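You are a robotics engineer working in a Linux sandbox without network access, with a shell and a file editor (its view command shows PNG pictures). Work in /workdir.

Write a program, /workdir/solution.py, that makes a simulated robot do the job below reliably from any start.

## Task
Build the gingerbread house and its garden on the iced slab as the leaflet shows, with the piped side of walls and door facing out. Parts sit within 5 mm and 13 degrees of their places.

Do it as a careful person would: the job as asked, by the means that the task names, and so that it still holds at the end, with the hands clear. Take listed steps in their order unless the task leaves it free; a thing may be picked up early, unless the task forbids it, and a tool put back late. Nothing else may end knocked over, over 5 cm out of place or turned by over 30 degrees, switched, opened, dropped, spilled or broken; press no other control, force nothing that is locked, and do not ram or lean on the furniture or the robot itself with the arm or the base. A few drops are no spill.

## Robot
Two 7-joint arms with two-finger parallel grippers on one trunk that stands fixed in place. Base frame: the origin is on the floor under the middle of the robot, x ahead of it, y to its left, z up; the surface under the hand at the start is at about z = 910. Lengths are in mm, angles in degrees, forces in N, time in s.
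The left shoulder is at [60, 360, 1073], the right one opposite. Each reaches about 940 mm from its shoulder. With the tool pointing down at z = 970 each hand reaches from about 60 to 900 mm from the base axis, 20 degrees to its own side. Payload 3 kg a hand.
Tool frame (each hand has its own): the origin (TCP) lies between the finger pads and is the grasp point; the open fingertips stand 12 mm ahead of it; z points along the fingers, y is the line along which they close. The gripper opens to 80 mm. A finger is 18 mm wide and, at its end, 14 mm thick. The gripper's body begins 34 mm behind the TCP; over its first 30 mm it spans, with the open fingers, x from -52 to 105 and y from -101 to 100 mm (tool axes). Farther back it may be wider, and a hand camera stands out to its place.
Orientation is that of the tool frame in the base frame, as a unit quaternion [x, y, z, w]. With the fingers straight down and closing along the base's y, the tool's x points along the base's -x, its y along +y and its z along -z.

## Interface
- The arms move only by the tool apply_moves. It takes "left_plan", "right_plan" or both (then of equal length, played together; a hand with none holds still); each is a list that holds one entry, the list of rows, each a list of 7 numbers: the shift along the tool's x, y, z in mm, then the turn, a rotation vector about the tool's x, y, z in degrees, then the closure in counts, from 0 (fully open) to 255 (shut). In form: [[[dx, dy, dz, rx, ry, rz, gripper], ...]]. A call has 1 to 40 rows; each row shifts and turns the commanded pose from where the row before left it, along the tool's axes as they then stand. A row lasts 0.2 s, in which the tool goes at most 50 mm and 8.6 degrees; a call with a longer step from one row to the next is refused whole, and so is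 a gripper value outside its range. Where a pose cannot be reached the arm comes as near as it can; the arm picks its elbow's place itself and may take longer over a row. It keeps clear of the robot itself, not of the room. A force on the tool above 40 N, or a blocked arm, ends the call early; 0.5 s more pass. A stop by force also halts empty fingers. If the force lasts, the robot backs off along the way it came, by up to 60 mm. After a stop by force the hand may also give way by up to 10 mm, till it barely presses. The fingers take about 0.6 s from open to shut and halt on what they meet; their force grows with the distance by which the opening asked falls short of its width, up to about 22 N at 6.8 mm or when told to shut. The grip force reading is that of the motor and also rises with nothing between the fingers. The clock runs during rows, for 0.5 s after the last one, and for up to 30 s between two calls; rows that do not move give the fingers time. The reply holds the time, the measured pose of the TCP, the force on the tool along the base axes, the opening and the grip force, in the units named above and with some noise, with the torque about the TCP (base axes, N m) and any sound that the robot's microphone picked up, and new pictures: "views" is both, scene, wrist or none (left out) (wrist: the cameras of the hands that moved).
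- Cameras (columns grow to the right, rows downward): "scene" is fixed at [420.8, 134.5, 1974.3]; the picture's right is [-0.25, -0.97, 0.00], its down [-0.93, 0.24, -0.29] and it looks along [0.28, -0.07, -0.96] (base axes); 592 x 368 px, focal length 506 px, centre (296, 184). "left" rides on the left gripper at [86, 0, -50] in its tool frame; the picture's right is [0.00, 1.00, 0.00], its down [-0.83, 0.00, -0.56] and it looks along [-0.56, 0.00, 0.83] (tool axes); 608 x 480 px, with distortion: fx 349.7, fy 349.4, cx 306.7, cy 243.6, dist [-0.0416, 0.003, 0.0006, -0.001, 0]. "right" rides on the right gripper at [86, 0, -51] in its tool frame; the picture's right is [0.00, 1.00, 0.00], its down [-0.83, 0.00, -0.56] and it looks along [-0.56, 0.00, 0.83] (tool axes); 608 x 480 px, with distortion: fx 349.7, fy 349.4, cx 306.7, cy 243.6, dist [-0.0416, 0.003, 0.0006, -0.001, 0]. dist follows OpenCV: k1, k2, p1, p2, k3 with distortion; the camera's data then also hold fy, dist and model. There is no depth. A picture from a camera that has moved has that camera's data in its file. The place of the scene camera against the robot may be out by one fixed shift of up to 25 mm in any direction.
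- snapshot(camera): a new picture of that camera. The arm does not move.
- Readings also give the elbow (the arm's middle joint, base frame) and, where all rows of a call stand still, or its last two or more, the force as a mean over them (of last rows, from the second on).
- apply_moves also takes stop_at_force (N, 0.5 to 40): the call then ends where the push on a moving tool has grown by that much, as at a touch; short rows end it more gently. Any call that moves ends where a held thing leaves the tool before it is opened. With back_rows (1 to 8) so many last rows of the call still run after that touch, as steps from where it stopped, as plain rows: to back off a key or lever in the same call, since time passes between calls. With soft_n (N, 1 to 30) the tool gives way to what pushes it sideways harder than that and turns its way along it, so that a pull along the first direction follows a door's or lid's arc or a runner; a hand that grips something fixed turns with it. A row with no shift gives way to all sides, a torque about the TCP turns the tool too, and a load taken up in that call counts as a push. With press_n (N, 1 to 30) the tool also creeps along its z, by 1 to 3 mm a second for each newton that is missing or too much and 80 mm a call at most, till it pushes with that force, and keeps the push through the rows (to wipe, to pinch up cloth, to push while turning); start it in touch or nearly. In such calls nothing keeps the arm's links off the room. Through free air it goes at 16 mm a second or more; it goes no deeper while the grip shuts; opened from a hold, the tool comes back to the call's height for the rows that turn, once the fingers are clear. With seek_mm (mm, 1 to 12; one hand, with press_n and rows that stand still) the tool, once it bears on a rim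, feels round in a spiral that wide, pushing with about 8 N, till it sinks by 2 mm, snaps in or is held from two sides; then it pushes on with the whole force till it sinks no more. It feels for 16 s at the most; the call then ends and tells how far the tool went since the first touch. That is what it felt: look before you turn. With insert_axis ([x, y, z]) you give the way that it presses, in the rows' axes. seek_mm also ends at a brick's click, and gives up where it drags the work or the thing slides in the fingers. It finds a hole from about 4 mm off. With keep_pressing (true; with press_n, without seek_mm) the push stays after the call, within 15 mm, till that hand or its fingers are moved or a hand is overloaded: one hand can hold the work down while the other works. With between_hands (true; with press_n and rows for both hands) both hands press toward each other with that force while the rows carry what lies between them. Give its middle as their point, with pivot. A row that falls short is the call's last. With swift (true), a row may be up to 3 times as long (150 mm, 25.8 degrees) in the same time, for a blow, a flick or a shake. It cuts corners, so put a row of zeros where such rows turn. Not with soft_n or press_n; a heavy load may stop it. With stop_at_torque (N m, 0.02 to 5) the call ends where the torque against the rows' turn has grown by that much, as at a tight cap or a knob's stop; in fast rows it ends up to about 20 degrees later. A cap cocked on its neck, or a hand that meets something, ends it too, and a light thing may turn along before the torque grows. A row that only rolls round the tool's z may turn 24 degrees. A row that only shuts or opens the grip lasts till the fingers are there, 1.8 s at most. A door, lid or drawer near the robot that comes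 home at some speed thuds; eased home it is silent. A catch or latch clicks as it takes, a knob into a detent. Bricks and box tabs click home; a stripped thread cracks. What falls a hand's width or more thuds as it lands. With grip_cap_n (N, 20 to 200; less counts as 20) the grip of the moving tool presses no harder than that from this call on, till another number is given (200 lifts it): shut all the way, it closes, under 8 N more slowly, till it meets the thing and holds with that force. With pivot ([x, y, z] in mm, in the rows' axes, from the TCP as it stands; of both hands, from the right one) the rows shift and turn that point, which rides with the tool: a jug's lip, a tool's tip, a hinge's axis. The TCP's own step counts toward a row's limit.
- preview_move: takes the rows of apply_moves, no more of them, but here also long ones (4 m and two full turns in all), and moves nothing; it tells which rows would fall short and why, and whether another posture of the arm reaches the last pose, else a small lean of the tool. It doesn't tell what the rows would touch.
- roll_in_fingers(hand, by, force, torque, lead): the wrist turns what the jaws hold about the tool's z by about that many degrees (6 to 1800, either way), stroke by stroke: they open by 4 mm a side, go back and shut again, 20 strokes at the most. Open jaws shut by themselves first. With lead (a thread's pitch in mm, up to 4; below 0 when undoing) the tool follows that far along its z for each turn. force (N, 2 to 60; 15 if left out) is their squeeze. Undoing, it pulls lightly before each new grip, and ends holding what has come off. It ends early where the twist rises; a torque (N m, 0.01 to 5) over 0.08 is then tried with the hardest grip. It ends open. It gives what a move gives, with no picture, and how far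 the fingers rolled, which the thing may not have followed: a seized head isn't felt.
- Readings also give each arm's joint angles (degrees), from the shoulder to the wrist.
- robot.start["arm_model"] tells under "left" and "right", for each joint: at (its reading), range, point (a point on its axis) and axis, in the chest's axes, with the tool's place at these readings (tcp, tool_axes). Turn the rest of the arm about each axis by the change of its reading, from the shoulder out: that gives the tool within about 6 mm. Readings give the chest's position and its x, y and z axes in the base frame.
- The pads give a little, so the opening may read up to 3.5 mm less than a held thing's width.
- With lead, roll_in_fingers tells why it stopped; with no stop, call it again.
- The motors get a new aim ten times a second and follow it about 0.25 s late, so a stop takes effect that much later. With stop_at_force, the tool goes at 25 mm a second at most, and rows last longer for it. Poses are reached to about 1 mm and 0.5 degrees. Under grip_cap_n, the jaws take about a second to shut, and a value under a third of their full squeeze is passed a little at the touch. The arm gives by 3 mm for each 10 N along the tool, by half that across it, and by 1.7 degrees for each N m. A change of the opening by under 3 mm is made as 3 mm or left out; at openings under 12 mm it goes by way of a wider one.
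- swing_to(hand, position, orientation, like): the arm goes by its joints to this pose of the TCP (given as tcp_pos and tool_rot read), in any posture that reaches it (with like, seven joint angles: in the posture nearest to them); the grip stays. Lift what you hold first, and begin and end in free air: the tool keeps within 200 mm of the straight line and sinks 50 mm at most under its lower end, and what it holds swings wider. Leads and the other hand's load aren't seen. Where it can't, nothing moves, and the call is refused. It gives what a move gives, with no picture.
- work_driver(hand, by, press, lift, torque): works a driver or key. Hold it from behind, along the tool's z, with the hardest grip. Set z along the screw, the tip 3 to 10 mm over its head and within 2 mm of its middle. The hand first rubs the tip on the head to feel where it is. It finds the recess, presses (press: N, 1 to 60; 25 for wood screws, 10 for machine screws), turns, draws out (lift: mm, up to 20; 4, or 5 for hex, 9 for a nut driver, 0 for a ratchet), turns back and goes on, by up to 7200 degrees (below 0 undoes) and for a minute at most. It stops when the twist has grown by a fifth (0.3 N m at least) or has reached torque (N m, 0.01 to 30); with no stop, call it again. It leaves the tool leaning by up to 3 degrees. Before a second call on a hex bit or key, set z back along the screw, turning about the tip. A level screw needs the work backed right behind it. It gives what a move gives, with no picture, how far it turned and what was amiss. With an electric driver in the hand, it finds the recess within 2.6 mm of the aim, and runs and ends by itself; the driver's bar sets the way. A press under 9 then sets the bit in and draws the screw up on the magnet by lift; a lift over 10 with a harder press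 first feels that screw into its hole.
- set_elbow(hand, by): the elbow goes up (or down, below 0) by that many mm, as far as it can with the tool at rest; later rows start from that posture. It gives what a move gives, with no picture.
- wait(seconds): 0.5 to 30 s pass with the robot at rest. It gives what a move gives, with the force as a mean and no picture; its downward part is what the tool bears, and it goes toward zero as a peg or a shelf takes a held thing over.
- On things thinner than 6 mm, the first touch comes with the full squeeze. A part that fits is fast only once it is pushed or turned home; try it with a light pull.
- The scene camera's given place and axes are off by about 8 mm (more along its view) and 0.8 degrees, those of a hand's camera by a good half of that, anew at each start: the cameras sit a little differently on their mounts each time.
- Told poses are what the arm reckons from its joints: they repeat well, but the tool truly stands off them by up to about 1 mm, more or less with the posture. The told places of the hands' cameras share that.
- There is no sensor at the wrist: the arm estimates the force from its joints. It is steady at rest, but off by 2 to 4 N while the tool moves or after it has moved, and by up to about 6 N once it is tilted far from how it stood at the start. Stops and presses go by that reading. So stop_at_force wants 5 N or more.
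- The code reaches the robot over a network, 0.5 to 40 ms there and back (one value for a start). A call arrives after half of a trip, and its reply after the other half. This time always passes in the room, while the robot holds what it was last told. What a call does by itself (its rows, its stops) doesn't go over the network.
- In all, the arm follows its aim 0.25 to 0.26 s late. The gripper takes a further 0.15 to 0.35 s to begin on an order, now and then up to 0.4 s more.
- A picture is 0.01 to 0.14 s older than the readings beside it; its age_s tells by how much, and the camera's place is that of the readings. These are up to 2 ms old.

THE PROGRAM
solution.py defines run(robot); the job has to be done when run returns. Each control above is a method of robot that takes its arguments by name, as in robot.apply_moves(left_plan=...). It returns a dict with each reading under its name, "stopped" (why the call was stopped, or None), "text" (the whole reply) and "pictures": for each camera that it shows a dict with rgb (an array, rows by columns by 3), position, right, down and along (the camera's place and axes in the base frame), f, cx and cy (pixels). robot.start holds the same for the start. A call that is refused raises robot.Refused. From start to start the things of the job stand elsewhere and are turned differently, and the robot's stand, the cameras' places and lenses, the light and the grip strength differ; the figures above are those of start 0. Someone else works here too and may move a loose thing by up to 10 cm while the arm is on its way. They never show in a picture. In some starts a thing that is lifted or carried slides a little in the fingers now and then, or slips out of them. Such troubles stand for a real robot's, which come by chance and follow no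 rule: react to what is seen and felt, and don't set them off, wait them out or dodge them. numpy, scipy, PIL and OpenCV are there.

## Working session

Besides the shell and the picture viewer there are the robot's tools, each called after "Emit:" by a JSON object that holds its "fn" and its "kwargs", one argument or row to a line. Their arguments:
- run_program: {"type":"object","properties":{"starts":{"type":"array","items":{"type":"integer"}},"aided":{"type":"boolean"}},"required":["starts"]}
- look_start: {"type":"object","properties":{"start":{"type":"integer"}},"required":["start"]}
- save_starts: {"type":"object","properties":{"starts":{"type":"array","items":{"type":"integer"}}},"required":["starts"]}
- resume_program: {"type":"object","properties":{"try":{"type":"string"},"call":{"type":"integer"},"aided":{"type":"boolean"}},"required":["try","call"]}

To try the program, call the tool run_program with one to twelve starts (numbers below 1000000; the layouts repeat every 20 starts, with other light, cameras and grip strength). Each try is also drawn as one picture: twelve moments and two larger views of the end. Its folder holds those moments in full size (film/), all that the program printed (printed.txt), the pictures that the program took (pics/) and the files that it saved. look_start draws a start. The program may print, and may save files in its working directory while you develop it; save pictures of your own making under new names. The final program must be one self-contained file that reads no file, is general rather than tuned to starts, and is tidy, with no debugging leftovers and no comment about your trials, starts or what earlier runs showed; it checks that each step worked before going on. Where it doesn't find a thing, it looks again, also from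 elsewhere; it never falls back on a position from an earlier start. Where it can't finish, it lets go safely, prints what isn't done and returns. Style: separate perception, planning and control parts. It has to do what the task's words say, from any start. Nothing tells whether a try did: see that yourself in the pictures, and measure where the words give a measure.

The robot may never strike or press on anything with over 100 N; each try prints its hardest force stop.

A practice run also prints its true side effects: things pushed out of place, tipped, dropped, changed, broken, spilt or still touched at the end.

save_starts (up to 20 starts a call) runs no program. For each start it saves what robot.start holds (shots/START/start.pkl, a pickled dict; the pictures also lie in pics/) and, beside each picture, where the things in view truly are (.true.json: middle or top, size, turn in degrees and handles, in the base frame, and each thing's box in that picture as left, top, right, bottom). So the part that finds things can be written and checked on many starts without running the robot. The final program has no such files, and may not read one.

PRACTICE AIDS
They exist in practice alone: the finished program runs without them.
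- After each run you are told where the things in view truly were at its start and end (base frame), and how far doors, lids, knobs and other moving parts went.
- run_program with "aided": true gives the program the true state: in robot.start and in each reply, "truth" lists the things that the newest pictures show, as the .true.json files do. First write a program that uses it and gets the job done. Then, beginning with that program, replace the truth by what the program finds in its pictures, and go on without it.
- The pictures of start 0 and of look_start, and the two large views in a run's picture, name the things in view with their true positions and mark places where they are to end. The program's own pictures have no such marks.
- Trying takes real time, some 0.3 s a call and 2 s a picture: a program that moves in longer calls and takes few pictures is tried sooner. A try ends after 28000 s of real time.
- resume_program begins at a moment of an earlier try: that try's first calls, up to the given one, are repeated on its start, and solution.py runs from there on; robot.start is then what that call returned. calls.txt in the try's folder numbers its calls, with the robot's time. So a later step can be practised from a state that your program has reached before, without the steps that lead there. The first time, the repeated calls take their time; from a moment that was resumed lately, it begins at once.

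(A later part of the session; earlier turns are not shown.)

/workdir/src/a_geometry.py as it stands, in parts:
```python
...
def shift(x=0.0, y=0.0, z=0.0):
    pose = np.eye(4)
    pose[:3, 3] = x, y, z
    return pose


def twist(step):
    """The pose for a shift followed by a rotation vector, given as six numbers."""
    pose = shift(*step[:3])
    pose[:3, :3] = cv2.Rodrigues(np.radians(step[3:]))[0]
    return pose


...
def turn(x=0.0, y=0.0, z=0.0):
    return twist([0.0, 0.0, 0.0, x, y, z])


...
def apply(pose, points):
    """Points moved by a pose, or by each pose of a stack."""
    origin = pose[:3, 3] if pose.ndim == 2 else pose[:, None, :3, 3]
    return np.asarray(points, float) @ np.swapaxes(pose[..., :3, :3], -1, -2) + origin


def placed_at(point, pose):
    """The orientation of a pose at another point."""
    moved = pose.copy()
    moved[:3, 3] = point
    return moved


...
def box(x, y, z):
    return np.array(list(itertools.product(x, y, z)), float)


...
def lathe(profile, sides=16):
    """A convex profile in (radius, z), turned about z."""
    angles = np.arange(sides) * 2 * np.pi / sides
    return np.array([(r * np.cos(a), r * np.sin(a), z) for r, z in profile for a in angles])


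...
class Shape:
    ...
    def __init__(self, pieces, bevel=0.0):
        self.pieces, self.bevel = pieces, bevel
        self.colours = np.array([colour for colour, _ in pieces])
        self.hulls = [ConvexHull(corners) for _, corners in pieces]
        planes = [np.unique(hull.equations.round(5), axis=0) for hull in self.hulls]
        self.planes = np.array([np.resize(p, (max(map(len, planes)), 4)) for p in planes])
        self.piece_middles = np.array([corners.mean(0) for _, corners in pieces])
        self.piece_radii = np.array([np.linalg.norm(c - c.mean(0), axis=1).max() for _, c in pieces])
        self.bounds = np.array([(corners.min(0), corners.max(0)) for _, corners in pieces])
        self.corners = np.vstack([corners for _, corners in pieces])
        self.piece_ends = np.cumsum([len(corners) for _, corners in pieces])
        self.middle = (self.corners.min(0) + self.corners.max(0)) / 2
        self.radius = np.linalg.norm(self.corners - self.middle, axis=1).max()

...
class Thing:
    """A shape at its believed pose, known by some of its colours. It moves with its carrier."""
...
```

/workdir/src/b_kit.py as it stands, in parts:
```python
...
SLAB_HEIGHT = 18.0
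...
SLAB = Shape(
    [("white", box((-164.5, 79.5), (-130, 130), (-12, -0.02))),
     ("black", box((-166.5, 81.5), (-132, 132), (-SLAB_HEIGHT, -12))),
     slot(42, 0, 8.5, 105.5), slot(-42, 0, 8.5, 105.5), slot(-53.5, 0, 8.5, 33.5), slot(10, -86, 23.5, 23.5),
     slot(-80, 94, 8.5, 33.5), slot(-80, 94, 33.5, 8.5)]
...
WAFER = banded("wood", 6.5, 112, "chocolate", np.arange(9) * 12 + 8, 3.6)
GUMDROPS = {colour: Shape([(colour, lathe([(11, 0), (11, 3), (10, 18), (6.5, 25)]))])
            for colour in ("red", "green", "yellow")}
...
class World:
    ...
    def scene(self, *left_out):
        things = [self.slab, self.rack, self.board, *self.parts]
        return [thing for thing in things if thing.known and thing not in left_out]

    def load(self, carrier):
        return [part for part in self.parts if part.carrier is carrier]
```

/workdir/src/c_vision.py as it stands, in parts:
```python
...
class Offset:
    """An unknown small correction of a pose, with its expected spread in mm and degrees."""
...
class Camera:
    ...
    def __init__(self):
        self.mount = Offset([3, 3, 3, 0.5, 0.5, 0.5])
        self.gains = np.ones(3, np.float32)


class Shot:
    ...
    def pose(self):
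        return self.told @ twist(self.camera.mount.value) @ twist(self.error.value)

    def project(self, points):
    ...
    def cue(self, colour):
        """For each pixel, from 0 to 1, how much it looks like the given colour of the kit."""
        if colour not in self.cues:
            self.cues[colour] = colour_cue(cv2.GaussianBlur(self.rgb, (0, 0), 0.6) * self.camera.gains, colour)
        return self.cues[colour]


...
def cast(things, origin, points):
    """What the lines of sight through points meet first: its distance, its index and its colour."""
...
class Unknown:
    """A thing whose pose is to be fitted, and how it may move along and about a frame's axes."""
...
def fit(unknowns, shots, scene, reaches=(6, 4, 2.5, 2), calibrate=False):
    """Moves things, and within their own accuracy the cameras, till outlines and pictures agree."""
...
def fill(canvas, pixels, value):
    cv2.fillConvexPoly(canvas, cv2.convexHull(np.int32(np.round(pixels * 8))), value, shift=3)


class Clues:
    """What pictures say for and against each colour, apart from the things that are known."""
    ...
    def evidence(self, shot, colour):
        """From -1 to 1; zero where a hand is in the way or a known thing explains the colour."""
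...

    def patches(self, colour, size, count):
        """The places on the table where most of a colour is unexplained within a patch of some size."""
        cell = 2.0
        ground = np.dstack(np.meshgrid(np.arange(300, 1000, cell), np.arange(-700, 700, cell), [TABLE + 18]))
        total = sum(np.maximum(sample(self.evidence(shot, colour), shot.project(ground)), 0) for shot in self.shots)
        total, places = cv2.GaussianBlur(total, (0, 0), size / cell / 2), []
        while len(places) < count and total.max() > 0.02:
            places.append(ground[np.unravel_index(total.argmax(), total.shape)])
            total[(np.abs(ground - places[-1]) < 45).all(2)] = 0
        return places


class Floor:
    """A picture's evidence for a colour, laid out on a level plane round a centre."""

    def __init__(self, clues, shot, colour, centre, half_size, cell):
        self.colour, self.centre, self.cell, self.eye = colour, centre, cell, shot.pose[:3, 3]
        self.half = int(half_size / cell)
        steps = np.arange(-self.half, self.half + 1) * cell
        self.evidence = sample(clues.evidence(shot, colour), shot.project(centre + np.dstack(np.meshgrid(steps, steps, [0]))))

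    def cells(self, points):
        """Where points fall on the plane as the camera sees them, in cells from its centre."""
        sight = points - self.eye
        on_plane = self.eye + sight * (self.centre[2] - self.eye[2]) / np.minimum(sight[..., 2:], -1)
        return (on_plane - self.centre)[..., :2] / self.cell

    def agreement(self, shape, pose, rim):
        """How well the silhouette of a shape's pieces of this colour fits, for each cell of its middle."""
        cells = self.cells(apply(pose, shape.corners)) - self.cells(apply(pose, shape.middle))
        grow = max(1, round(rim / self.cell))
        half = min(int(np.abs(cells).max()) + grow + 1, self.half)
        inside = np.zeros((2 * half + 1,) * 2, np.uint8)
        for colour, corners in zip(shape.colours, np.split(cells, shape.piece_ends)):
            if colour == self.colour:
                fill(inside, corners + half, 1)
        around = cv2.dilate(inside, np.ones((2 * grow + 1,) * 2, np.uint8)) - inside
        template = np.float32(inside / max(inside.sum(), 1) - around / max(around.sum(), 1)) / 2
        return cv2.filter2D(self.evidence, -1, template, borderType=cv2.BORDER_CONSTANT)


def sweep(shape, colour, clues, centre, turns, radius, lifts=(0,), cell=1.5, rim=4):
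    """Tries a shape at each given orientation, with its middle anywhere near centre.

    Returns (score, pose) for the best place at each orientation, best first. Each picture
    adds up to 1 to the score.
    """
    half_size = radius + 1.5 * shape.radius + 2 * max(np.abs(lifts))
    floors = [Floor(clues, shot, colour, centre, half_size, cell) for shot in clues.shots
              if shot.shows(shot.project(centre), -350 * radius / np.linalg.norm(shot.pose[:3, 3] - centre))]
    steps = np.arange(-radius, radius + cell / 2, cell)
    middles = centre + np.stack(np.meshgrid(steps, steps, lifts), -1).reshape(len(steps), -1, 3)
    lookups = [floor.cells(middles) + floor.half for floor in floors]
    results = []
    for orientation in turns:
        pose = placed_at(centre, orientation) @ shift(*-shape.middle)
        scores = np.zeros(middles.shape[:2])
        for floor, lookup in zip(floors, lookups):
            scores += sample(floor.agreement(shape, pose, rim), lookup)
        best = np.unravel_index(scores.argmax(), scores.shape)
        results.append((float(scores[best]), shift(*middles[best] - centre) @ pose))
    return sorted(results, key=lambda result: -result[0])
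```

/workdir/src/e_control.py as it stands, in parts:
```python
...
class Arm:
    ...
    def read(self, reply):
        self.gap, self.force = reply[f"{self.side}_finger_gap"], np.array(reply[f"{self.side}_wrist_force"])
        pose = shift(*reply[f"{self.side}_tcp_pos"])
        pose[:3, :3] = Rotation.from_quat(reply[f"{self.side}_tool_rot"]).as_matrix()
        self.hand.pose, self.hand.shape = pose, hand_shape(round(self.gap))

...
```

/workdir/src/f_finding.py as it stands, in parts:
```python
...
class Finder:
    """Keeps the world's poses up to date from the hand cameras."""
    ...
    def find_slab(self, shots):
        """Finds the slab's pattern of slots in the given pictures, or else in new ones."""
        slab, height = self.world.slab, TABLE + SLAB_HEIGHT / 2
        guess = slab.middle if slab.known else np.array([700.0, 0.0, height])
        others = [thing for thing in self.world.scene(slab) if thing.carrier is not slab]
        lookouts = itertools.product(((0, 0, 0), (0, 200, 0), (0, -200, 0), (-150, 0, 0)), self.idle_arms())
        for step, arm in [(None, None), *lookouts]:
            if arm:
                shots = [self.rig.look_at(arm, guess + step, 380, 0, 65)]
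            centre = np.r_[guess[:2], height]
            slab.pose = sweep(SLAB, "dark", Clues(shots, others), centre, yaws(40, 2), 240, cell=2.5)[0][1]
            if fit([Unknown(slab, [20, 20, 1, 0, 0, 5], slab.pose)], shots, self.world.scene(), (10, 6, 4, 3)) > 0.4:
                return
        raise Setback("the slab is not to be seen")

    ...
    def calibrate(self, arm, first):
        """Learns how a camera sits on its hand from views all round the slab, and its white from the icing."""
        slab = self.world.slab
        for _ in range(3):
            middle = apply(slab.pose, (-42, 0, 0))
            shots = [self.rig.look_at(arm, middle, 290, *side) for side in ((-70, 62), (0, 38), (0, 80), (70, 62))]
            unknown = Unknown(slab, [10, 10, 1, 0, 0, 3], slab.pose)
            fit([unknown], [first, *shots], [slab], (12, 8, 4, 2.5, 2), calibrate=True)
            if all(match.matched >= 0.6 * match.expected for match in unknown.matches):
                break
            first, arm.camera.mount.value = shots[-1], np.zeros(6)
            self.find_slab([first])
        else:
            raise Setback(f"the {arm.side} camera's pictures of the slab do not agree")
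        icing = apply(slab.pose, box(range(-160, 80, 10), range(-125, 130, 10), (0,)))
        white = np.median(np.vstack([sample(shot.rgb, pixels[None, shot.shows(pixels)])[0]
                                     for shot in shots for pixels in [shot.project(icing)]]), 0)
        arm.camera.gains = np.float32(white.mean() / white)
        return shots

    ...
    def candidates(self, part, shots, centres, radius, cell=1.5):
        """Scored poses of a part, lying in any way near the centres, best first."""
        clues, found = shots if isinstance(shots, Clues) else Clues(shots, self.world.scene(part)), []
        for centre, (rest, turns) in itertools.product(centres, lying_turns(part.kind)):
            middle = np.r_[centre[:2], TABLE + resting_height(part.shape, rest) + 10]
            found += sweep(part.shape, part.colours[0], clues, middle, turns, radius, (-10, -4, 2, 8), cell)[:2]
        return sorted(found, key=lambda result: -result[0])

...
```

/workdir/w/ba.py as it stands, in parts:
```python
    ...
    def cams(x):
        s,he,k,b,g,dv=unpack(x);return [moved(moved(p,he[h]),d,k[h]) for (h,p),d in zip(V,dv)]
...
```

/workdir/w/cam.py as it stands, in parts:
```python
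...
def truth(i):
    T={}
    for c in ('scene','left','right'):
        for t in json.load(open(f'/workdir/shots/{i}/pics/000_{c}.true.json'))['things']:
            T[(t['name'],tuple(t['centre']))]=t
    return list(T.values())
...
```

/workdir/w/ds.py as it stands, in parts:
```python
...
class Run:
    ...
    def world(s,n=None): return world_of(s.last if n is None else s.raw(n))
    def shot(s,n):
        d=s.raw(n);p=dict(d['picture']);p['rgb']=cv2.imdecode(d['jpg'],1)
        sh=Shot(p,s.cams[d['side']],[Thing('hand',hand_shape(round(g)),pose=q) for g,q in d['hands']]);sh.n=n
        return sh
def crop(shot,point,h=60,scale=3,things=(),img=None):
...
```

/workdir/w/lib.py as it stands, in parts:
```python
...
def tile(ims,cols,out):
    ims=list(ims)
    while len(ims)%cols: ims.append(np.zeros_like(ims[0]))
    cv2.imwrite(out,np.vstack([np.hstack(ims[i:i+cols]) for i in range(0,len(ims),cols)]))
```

View /workdir/pics/gum.png

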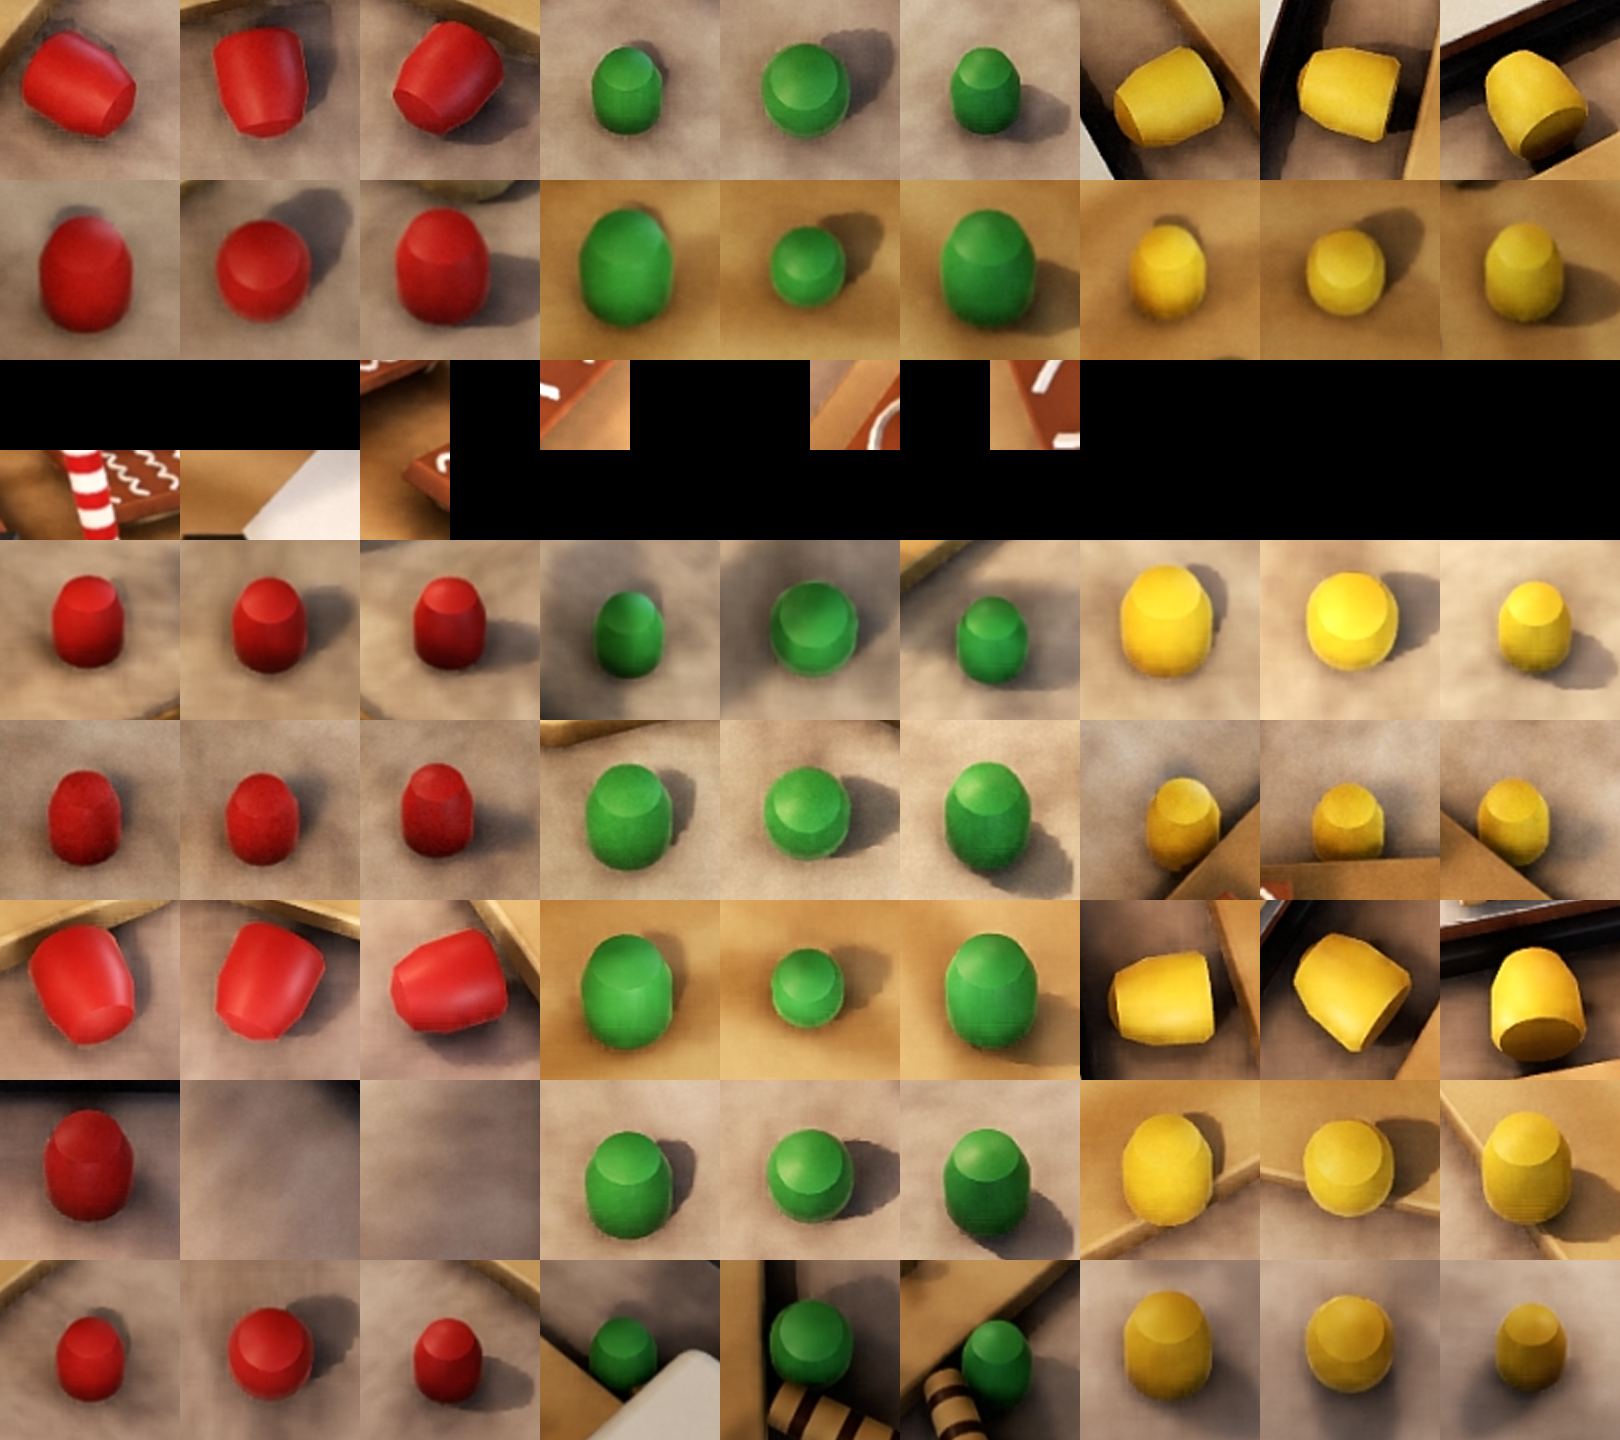

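```bash
cd /workdir/w && cat > t10.py <<'EOF'
from ds import *
from scipy.optimize import least_squares
# silhouette points by colour threshold, fitted with a lathe profile
data=[]
for st,n0 in ((42,18),(51,18),(48,18),(49,18),(43,18)):
    r=Run(f'008_start{st}');w=r.world()
    for j,p in enumerate(w.parts[11:14]):
        shots=[r.shot(n0+3*j+k) for k in range(3)]
        cs=[]
        for s in shots:
            c=s.project(p.middle);cue=s.cue(p.colours[0]);big=cv2.resize(cue,None,fx=4,fy=4,interpolation=cv2.INTER_CUBIC)
            k,lab=cv2.connectedComponents(np.uint8(big>.5));l=lab[int(c[1]*4),int(c[0]*4)]
            con=max(cv2.findContours(np.uint8(lab==l),cv2.RETR_EXTERNAL,cv2.CHAIN_APPROX_NONE)[0],key=len)[::8,0]
            cs.append((con+.5)/4-.5)
        data.append((st,p,shots,cs))
def res(shape_c,pose,shots,cs):
    o=[]
    for s,c in zip(shots,cs):
        h=ConvexHull(s.project(apply(pose,shape_c)));o.append((c@h.equations[:,:2].T+h.equations[:,2]).max(1))
    return np.concatenate(o)
def prof(q): return lathe([(q[0],0),(q[1],q[2]),(q[3],q[4])],48)
for st,p,shots,cs in data:
    best=None
    for o in [turn()]+[turn(z=a)@turn(y=90) for a in range(0,360,45)]:
        P0=placed_at(p.middle,o)@shift(z=-12)
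        f=lambda x:res(prof([10.5,10.5,14,7,24]),P0@twist(np.r_[x,0]),shots,cs)
        s=least_squares(f,np.zeros(5),loss='soft_l1',f_scale=.5,max_nfev=20)
        if best is None or s.cost<best[0]: best=(s.cost,P0@twist(np.r_[s.x,0]))
    P0=best[1]
    s=least_squares(lambda x:res(prof(x[5:]),P0@twist(np.r_[x[:5],0]),shots,cs),np.r_[np.zeros(5),10.5,10.5,14,7,24],loss='soft_l1',f_scale=.5)
    P=P0@twist(np.r_[s.x[:5],0])
    print(st,p.name,round(best[0],1),round(s.cost,1),s.x[5:],apply(P,(0,0,12)),P[:3,2])
EOF
python t10.py; python - <<'EOF'
import json,glob
for f in sorted(glob.glob('/workdir/shots/*/pics/*true.json'))+sorted(glob.glob('/workdir/shots/*/*true.json')):
    for t in (lambda d:d if isinstance(d,list) else d.get('things',[]))(json.load(open(f))):
        if 'gum' in t['name']: print(f,t)
EOF
```

```text
42 red gumdrop 80.1 33.0 [10.83 11.09 13.34  7.59 21.58] [ 580.63 -444.87  921.3 ] [-0.99  0.11  0.06]
42 green gumdrop 31.2 12.2 [10.26 10.44 11.4   7.56 19.84] [ 546.23 -371.96  925.24] [-0.03 -0.02  1.  ]
42 yellow gumdrop 131.6 42.2 [10.57  9.85 13.81  6.13 20.55] [ 639.17 -208.49  922.67] [-0.07  0.97  0.23]
51 red gumdrop 89.2 40.0 [10.86 10.93 13.37  7.41 21.2 ] [ 513.4  -251.74  920.94] [-0.99  0.13  0.1 ]
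51 green gumdrop 52.0 9.4 [10.23 10.35 11.92  7.61 19.9 ] [ 575.61 -161.32  936.22] [-0.02  0.    1.  ]
51 yellow gumdrop 134.0 43.9 [10.39 10.29 13.73  6.11 21.64] [653.97 -12.48 922.14] [0.12 0.99 0.03]
48 red gumdrop 38.9 8.8 [10.7  10.51 11.7   7.74 19.4 ] [ 891.94 -238.76  926.46] [-0.05  0.    1.  ]
48 green gumdrop 33.7 16.6 [10.05 10.56 13.39  7.6  20.47] [ 724.65 -421.83  926.22] [-0.06  0.01  1.  ]
48 yellow gumdrop 62.9 13.3 [ 9.78 10.21 12.25  6.9  20.4 ] [ 507.94 -253.39  926.42] [-0.01  0.02  1.  ]
49 red gumdrop 35.0 5.3 [10.92 10.83 10.85  7.93 19.03] [ 894.09 -255.66  924.21] [-0.06 -0.    1.  ]
49 green gumdrop 45.7 12.8 [10.35 10.45 10.91  7.87 19.26] [ 500.09 -173.48  923.09] [-0.03  0.01  1.  ]
49 yellow gumdrop 84.3 45.4 [ 8.95 10.5  11.63  3.65 31.26] [ 843.39 -313.08  916.05] [ 0.13 -0.04 -0.99]
43 red gumdrop 46.6 19.2 [10.65 10.68 11.86  7.39 20.58] [ 532.43 -444.15  925.67] [-0.01  0.03  1.  ]
43 green gumdrop 72.6 22.3 [ 9.93 10.33 12.4   7.24 20.52] [ 601.22 -308.39  937.52] [-0.03  0.    1.  ]
43 yellow gumdrop 42.3 27.1 [10.11 11.2  11.77  8.58 19.69] [ 647.31 -333.1   936.13] [-0.03  0.06  1.  ]
```

```bash
cd /workdir/w && cat cam.py | head -20; python - <<'EOF'
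from cam import truth
import collections,numpy as np
C=collections.defaultdict(list)
for i in range(40):
    for t in truth(i): C[t['name']].append((i,t))
for n,v in C.items(): print(n,len(v),v[0][1].get('size'),sorted({t['centre'][2] for i,t in v}))
EOF
python - <<'EOF'
import cv2,numpy as np,glob
ims=[cv2.imread(sorted(glob.glob(f'/workdir/shots/{i}/pics/*scene.png'))[0]) for i in range(20)]
cv2.imwrite('/workdir/pics/all_scene.png',cv2.resize(np.vstack([np.hstack(ims[i:i+4]) for i in range(0,20,4)]),None,fx=.85,fy=.85,interpolation=cv2.INTER_AREA))
EOF
```

```text
import numpy as np, cv2, pickle, json
def ray(p,uv):
    uv=np.asarray(uv,float).reshape(-1,1,2)
    K=np.array([[p['f'],0,p['cx']],[0,p.get('fy',p['f']),p['cy']],[0,0,1]])
    n=cv2.undistortPoints(uv,K,np.asarray(p.get('dist',np.zeros(5)),float)).reshape(-1,2)
    return n[:,:1]*np.array(p['right'])+n[:,1:]*np.array(p['down'])+np.array(p['along'])
def onz(p,uv,z):
    r=ray(p,uv); o=np.array(p['position'])
    return o+r*((z-o[2])/r[:,2:])
def proj(p,X):
    X=np.asarray(X,float).reshape(-1,3)-np.array(p['position'])
    x=X@np.array(p['right']);y=X@np.array(p['down']);z=X@np.array(p['along'])
    x=x/z;y=y/z
    k1,k2,p1,p2,k3=p.get('dist',np.zeros(5))
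    r2=x*x+y*y; g=1+k1*r2+k2*r2*r2+k3*r2**3
    xd=x*g+2*p1*x*y+p2*(r2+2*x*x); yd=y*g+p1*(r2+2*y*y)+2*p2*x*y
    return np.c_[xd*p['f']+p['cx'],yd*p.get('fy',p['f'])+p['cy']]
def start(i): return pickle.load(open(f'/workdir/shots/{i}/start.pkl','rb'))
def truth(i):
    T={}
iced cake slab 40 [264.0, 248.0, 18.0] [919.0]
plain gable wall 40 [126.0, 7.0, 93.0] [968.0]
star gable wall 40 [126.0, 7.0, 93.0] [968.0]
gingerbread side wall 80 [75.0, 7.0, 56.0] [950.0]
gingerbread roof panel 80 [50.0, 110.0, 24.0] [944.0]
gingerbread fence 80 [60.0, 7.0, 38.0] [941.0]
peppermint stick 80 [10.0, 10.0, 62.0] [953.0]
wafer roll 40 [13.0, 112.0, 13.0] [916.0, 917.0, 923.0, 928.0, 933.0, 934.0]
chocolate door 40 [32.0, 7.0, 50.0] [947.0]
gingerbread chimney 40 [22.0, 22.0, 110.0] [977.0]
green tree biscuit 40 [58.0, 7.0, 69.0] [956.0]
white tree biscuit 40 [58.0, 7.0, 78.0] [961.0]
```

View /workdir/pics/all_scene.png

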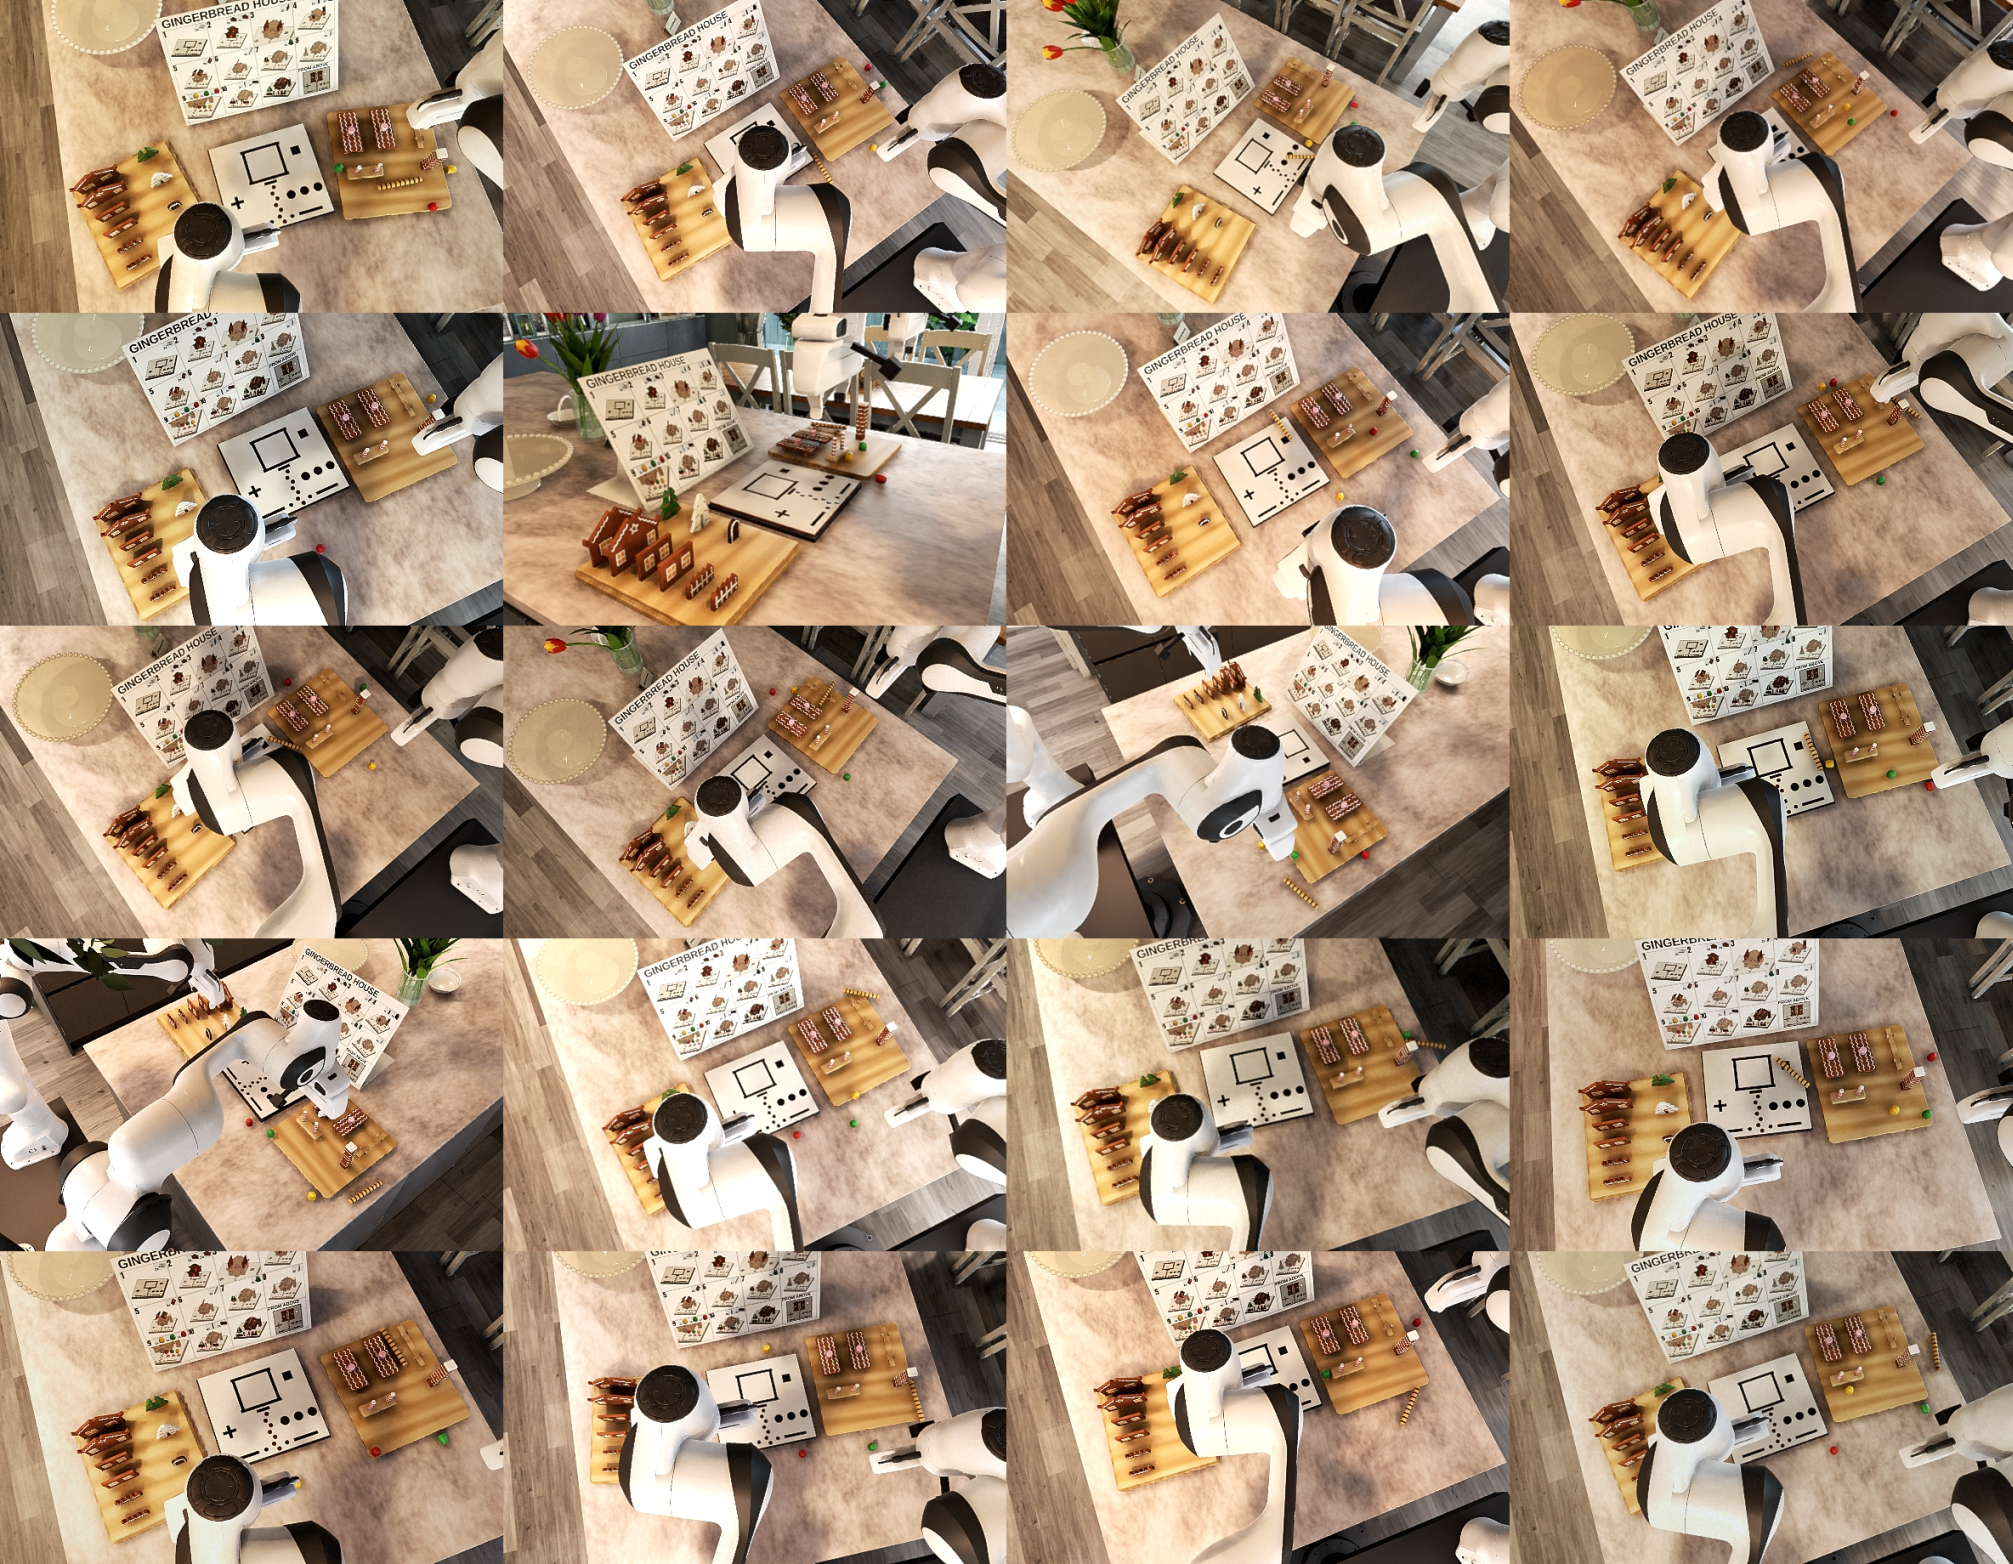

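```bash
cd /workdir/w && cat > t11.py <<'EOF'
from ds import *
W={42:(628,-154,934),43:(889,-341,916),47:(693,-427,916),48:(727,-85,933),49:(743,-372,933),51:(698,19,934),53:(901,-323,928),54:(692,-462,916)}
ims=[]
for st,p in W.items():
    r=Run(f'008_start{st}');w=r.world();wf=w.parts[8]
    row=[]
    for n in (2,13,14):
        s=r.shot(n);c=Clues([s],w.scene(wf))
        row+=[crop(s,p,70,2),crop(s,p,70,2,img=(c.evidence(s,'chocolate')+1)/2)]
    ims+=row
tile(ims,6,'/workdir/pics/waf.png')
im=cv2.imread('/workdir/pics/waf.png');cv2.imwrite('/workdir/pics/waf.png',cv2.resize(im,None,fx=.75,fy=.75,interpolation=cv2.INTER_AREA))
EOF
python t11.py
```

```text
(no output)
```

View /workdir/pics/waf.png

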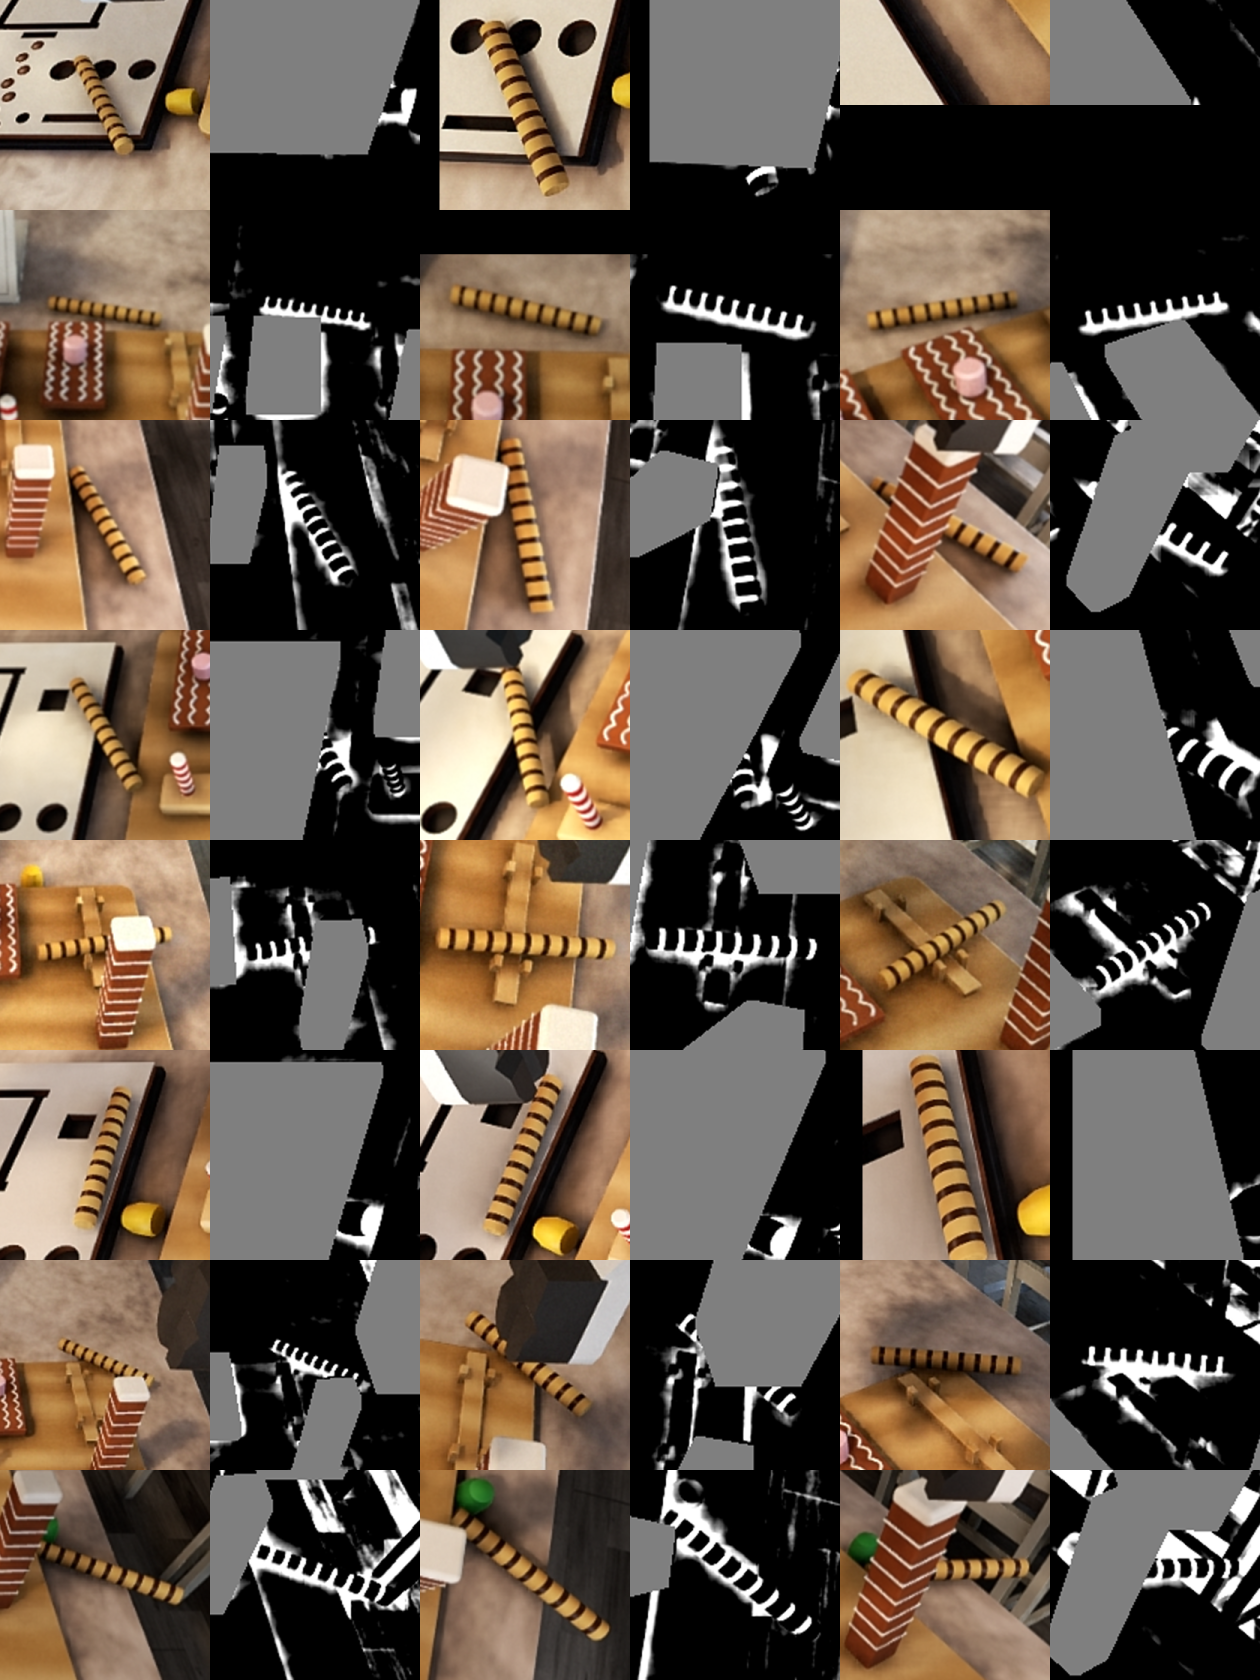

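```bash
cd /workdir && python - <<'EOF'
import re
def sub(f,a,b):
    s=open(f).read(); assert s.count(a)==1,(f,a,s.count(a)); open(f,'w').write(s.replace(a,b))
sub('src/b_kit.py','''    [("white", box((-164.5, 79.5), (-130, 130), (-12, -0.02))),
     ("black", box((-166.5, 81.5), (-132, 132), (-SLAB_HEIGHT, -12))),
''','''    [("white", box((-164.5, 79.5), (-130, 130), (-SLAB_HEIGHT, -0.02))),
     *[("black", box(x, y, (-SLAB_HEIGHT, -2))) for x, y in (
         ((-166.5, -164), (-132, 132)), ((79, 81.5), (-132, 132)), ((-164, 79), (-132, -129)), ((-164, 79), (129, 132)))],
''')
sub('src/b_kit.py','lathe([(11, 0), (11, 3), (10, 18), (6.5, 25)])','lathe([(10.5, 0), (10.5, 12), (7.5, 20.5)])')
s=open('src/c_vision.py').read()
a=s.index('    def patches(');b=s.index('class Floor')
s=s[:a].rstrip()+'\n\n\n'+s[b:]
open('src/c_vision.py','w').write(s)
sub('src/c_vision.py','''        inside = np.zeros((2 * half + 1,) * 2, np.uint8)
        for colour, corners in zip(shape.colours, np.split(cells, shape.piece_ends)):
            if colour == self.colour:
                fill(inside, corners + half, 1)
        around = cv2.dilate(inside, np.ones((2 * grow + 1,) * 2, np.uint8)) - inside
''','''        inside, whole = np.zeros((2, 2 * half + 1, 2 * half + 1), np.uint8)
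        for colour, corners in zip(shape.colours, np.split(cells, shape.piece_ends)):
            fill(inside if colour == self.colour else whole, corners + half, 1)
        around = cv2.dilate(inside, np.ones((2 * grow + 1,) * 2, np.uint8)) - inside
        if whole.sum() > inside.sum():
            around *= whole
''')
sub('src/f_finding.py','Unknown(slab, [20, 20, 1, 0, 0, 5], slab.pose)','Unknown(slab, [20, 20, 0, 0, 0, 5], slab.pose)')
sub('src/f_finding.py','Unknown(slab, [10, 10, 1, 0, 0, 3], slab.pose)','Unknown(slab, [10, 10, 0, 0, 0, 3], slab.pose)')
EOF
cd w && cat > t12.py <<'EOF'
"recalibrate the saved surveys with the slab's height fixed; spot the loose parts by tiles"
from ds import *
W={42:(628,-154,934),43:(889,-341,916),47:(693,-427,916),48:(727,-85,933),49:(743,-372,933),51:(698,19,934),53:(901,-323,928),54:(692,-462,916)}
out={}
for st,p in W.items():
    r=Run(f'008_start{st}');w=r.world();sl=w.slab;P=sl.pose.copy();P[2,3]=928;sl.pose=P
    S_=[r.shot(n) for n in range(1,15)]
    for c,idx in ((r.cams['left'],[0,2,3,4,5]),(r.cams['right'],[1,6,7,8,9])):
        u=Unknown(sl,[10,10,0,0,0,3],sl.pose);fit([u],[S_[i] for i in idx],[sl],(6,4,2.5,2),calibrate=True)
        print(st,c.mount.value,u.offset.value,round(u.support,2))
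    out[st]=({k:c.mount.value for k,c in r.cams.items()},sl.pose)
    f=Finder.__new__(Finder);f.world=w;wf=w.parts[8];t=time.time()
    c=f.candidates(wf,S_,box((480,700,920),range(-550,551,220),(0,)),115)
    print('   ',p,[(round(s,2),apply(q,wf.shape.middle).round()) for s,q in c[:4]],round(time.time()-t))
pickle.dump(out,open('recal.pkl','wb'))
EOF
python t12.py
```

```text
42 [ 2.56 -4.19  2.46 -0.08  0.32  0.21] [ 0.14  0.26  0.   -0.    0.    0.07] 0.95
42 [-2.87  3.41  1.68 -0.71  0.6   0.47] [-0.05 -0.19  0.   -0.    0.   -0.06] 0.96
    (628, -154, 934) [(2.68, array([ 876., -268.,  923.])), (2.67, array([ 859., -277.,  929.])), (2.55, array([810., -30., 929.])), (2.53, array([ 811., -165.,  923.]))] 13
43 [-1.78 -2.58  5.71 -0.54 -0.16 -0.32] [-0.49 -0.17  0.    0.    0.    0.05] 0.99
43 [ 1.18 -2.09 12.33  0.11  0.35  0.01] [ 0.62  0.26  0.   -0.    0.   -0.04] 0.99
    (889, -341, 916) [(2.46, array([810.,  45., 923.])), (2.4, array([974., -82., 935.])), (2.38, array([ 806., -223.,  935.])), (2.35, array([805.,  32., 923.]))] 14
47 [ 1.22  1.4   0.26  0.18  0.3  -0.32] [-1.45  0.57  0.    0.    0.   -0.06] 0.99
47 [ 0.25  1.92 -2.    0.75 -0.18 -0.2 ] [ 1.47 -0.56  0.   -0.   -0.    0.06] 0.99
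    (693, -427, 916) [(2.36, array([ 806., -164.,  929.])), (2.32, array([ 818., -180.,  929.])), (2.28, array([952.,  -1., 923.])), (2.2, array([958.,  -4., 935.]))] 14
48 [ 4.38 -5.34  8.52  0.38 -0.19 -0.2 ] [ 0.81  1.24  0.    0.   -0.    0.05] 1.0
48 [ 0.68  1.36  7.51 -0.67  0.27  0.03] [-0.69 -1.18  0.   -0.   -0.   -0.1 ] 0.99
    (727, -85, 933) [(3.44, array([937., -29., 935.])), (3.11, array([949.,  -4., 935.])), (2.71, array([946.,  -5., 929.])), (2.69, array([949.,  -5., 935.]))] 13
49 [-6.15  0.71 -0.45 -0.08  0.12  0.22] [-0.82  0.72  0.   -0.    0.   -0.14] 1.0
49 [ 2.43  4.14 -1.48  0.02 -0.13  0.22] [ 0.81 -0.72 -0.    0.    0.    0.15] 0.99
    (743, -372, 933) [(2.42, array([943., -33., 935.])), (2.19, array([931., -42., 935.])), (2.1, array([922.,  -2., 935.])), (2.07, array([928.,  79., 935.]))] 14
51 [ 4.28  1.23 -1.2   0.15 -0.31  0.52] [ 0.02  0.57  0.   -0.    0.   -0.01] 1.0
51 [-3.79 -0.05  7.74 -0.23  0.18 -0.04] [-0.01 -0.59  0.   -0.    0.   -0.01] 0.99
    (698, 19, 934) [(3.16, array([930.,  42., 935.])), (2.97, array([925.,  58., 935.])), (2.56, array([874., 260., 935.])), (2.4, array([877., 258., 935.]))] 14
53 [ 1.15 -4.09  0.27 -0.02  0.57  0.2 ] [-0.29  1.1   0.   -0.    0.   -0.  ] 0.99
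53 [-3.24 -0.79  2.41 -0.32  0.43 -0.21] [ 0.04 -0.97  0.   -0.    0.   -0.03] 0.99
    (901, -323, 928) [(3.49, array([814., 274., 917.])), (3.41, array([808., 274., 917.])), (2.86, array([986.,  17., 935.])), (2.71, array([988.,  11., 935.]))] 13
54 [2.69 2.08 9.88 0.09 0.09 0.22] [-0.41 -0.49  0.   -0.    0.   -0.06] 1.0
54 [ 0.16 -0.73  0.9   0.33  0.11 -0.07] [ 0.49  0.54  0.   -0.    0.    0.03] 0.99
    (692, -462, 916) [(3.11, array([944., -50., 935.])), (2.98, array([949., -45., 929.])), (2.74, array([823.,  74., 929.])), (2.65, array([824.,  70., 923.]))] 13
```

```bash
cd /workdir && cat > w/sub.py <<'EOF'
def sub(f,a,b):
    f='/workdir/src/'+f;s=open(f).read(); assert s.count(a)==1,(f,a,s.count(a)); open(f,'w').write(s.replace(a,b))
def between(f,a,b,new):
    f='/workdir/src/'+f;s=open(f).read(); assert s.count(a)==1,(f,a,s.count(a)); i=s.index(a);j=s.index(b,i+1) if b else len(s); open(f,'w').write(s[:i]+new+s[j:])
EOF
cd w && python - <<'EOF'
from sub import *
between('c_vision.py','    def agreement(','def sweep(','''    def agreement(self, shape, pose, rim):
        """How well the patches that a shape shows of this colour fit, for each cell of its middle."""
        middle = self.cells(apply(pose, shape.middle))
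        cells, grow = self.cells(apply(pose, shape.corners)) - middle, max(1, round(rim / self.cell))
        half = min(int(np.abs(cells).max()) + grow + 1, self.half)
        inside, whole = np.zeros((2, 2 * half + 1, 2 * half + 1), np.uint8)
        fill(whole, cells + half, 1)
        rows, columns = np.nonzero(whole)
        ground = self.centre + np.c_[columns - half + middle[0], rows - half + middle[1], 0 * rows] * self.cell
        depth, _, colours = cast([Thing("trial", shape, pose=pose)], self.eye, ground)
        inside[rows, columns], whole[rows, columns] = colours == self.colour, np.isfinite(depth)
        around = cv2.dilate(inside, np.ones((2 * grow + 1,) * 2, np.uint8)) - inside
        if inside.sum() < 0.65 * whole.sum():
            around *= whole
        template = np.float32(inside / max(inside.sum(), 1) - around / max(around.sum(), 1)) / 2
        return cv2.filter2D(self.evidence, -1, template, borderType=cv2.BORDER_CONSTANT)


''')
sub('a_geometry.py','''        self.piece_ends = np.cumsum([len(corners) for _, corners in pieces])
''','')
sub('c_vision.py','Offset([3, 3, 3, 0.5, 0.5, 0.5])','Offset([4, 4, 8, 0.5, 0.5, 0.5])')
EOF
sed -i 's/^        print(st,c.mount/        0 and print(st,c.mount/' t12.py; python t12.py
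```

```text
    (628, -154, 934) [(0.0, array([ 365., -665.,  917.])), (0.0, array([ 365., -665.,  917.])), (0.0, array([ 365., -445.,  917.])), (0.0, array([ 365., -445.,  917.]))] 15
    (889, -341, 916) [(0.0, array([ 365., -665.,  917.])), (0.0, array([ 365., -665.,  917.])), (0.0, array([ 365., -445.,  917.])), (0.0, array([ 365., -445.,  917.]))] 16
    (693, -427, 916) [(0.0, array([ 365., -665.,  917.])), (0.0, array([ 365., -665.,  917.])), (0.0, array([ 365., -445.,  917.])), (0.0, array([ 365., -445.,  917.]))] 16
    (727, -85, 933) [(0.0, array([ 365., -665.,  917.])), (0.0, array([ 365., -665.,  917.])), (0.0, array([ 365., -445.,  917.])), (0.0, array([ 365., -445.,  917.]))] 16
    (743, -372, 933) [(0.0, array([ 365., -665.,  917.])), (0.0, array([ 365., -665.,  917.])), (0.0, array([ 365., -445.,  917.])), (0.0, array([ 365., -445.,  917.]))] 15
    (698, 19, 934) [(0.0, array([ 365., -665.,  917.])), (0.0, array([ 365., -665.,  917.])), (0.0, array([ 365., -445.,  917.])), (0.0, array([ 365., -445.,  917.]))] 16
    (901, -323, 928) [(0.0, array([ 365., -665.,  917.])), (0.0, array([ 365., -665.,  917.])), (0.0, array([ 365., -445.,  917.])), (0.0, array([ 365., -445.,  917.]))] 14
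    (692, -462, 916) [(0.0, array([ 365., -665.,  917.])), (0.0, array([ 365., -665.,  917.])), (0.0, array([ 365., -445.,  917.])), (0.0, array([ 365., -445.,  917.]))] 15
```

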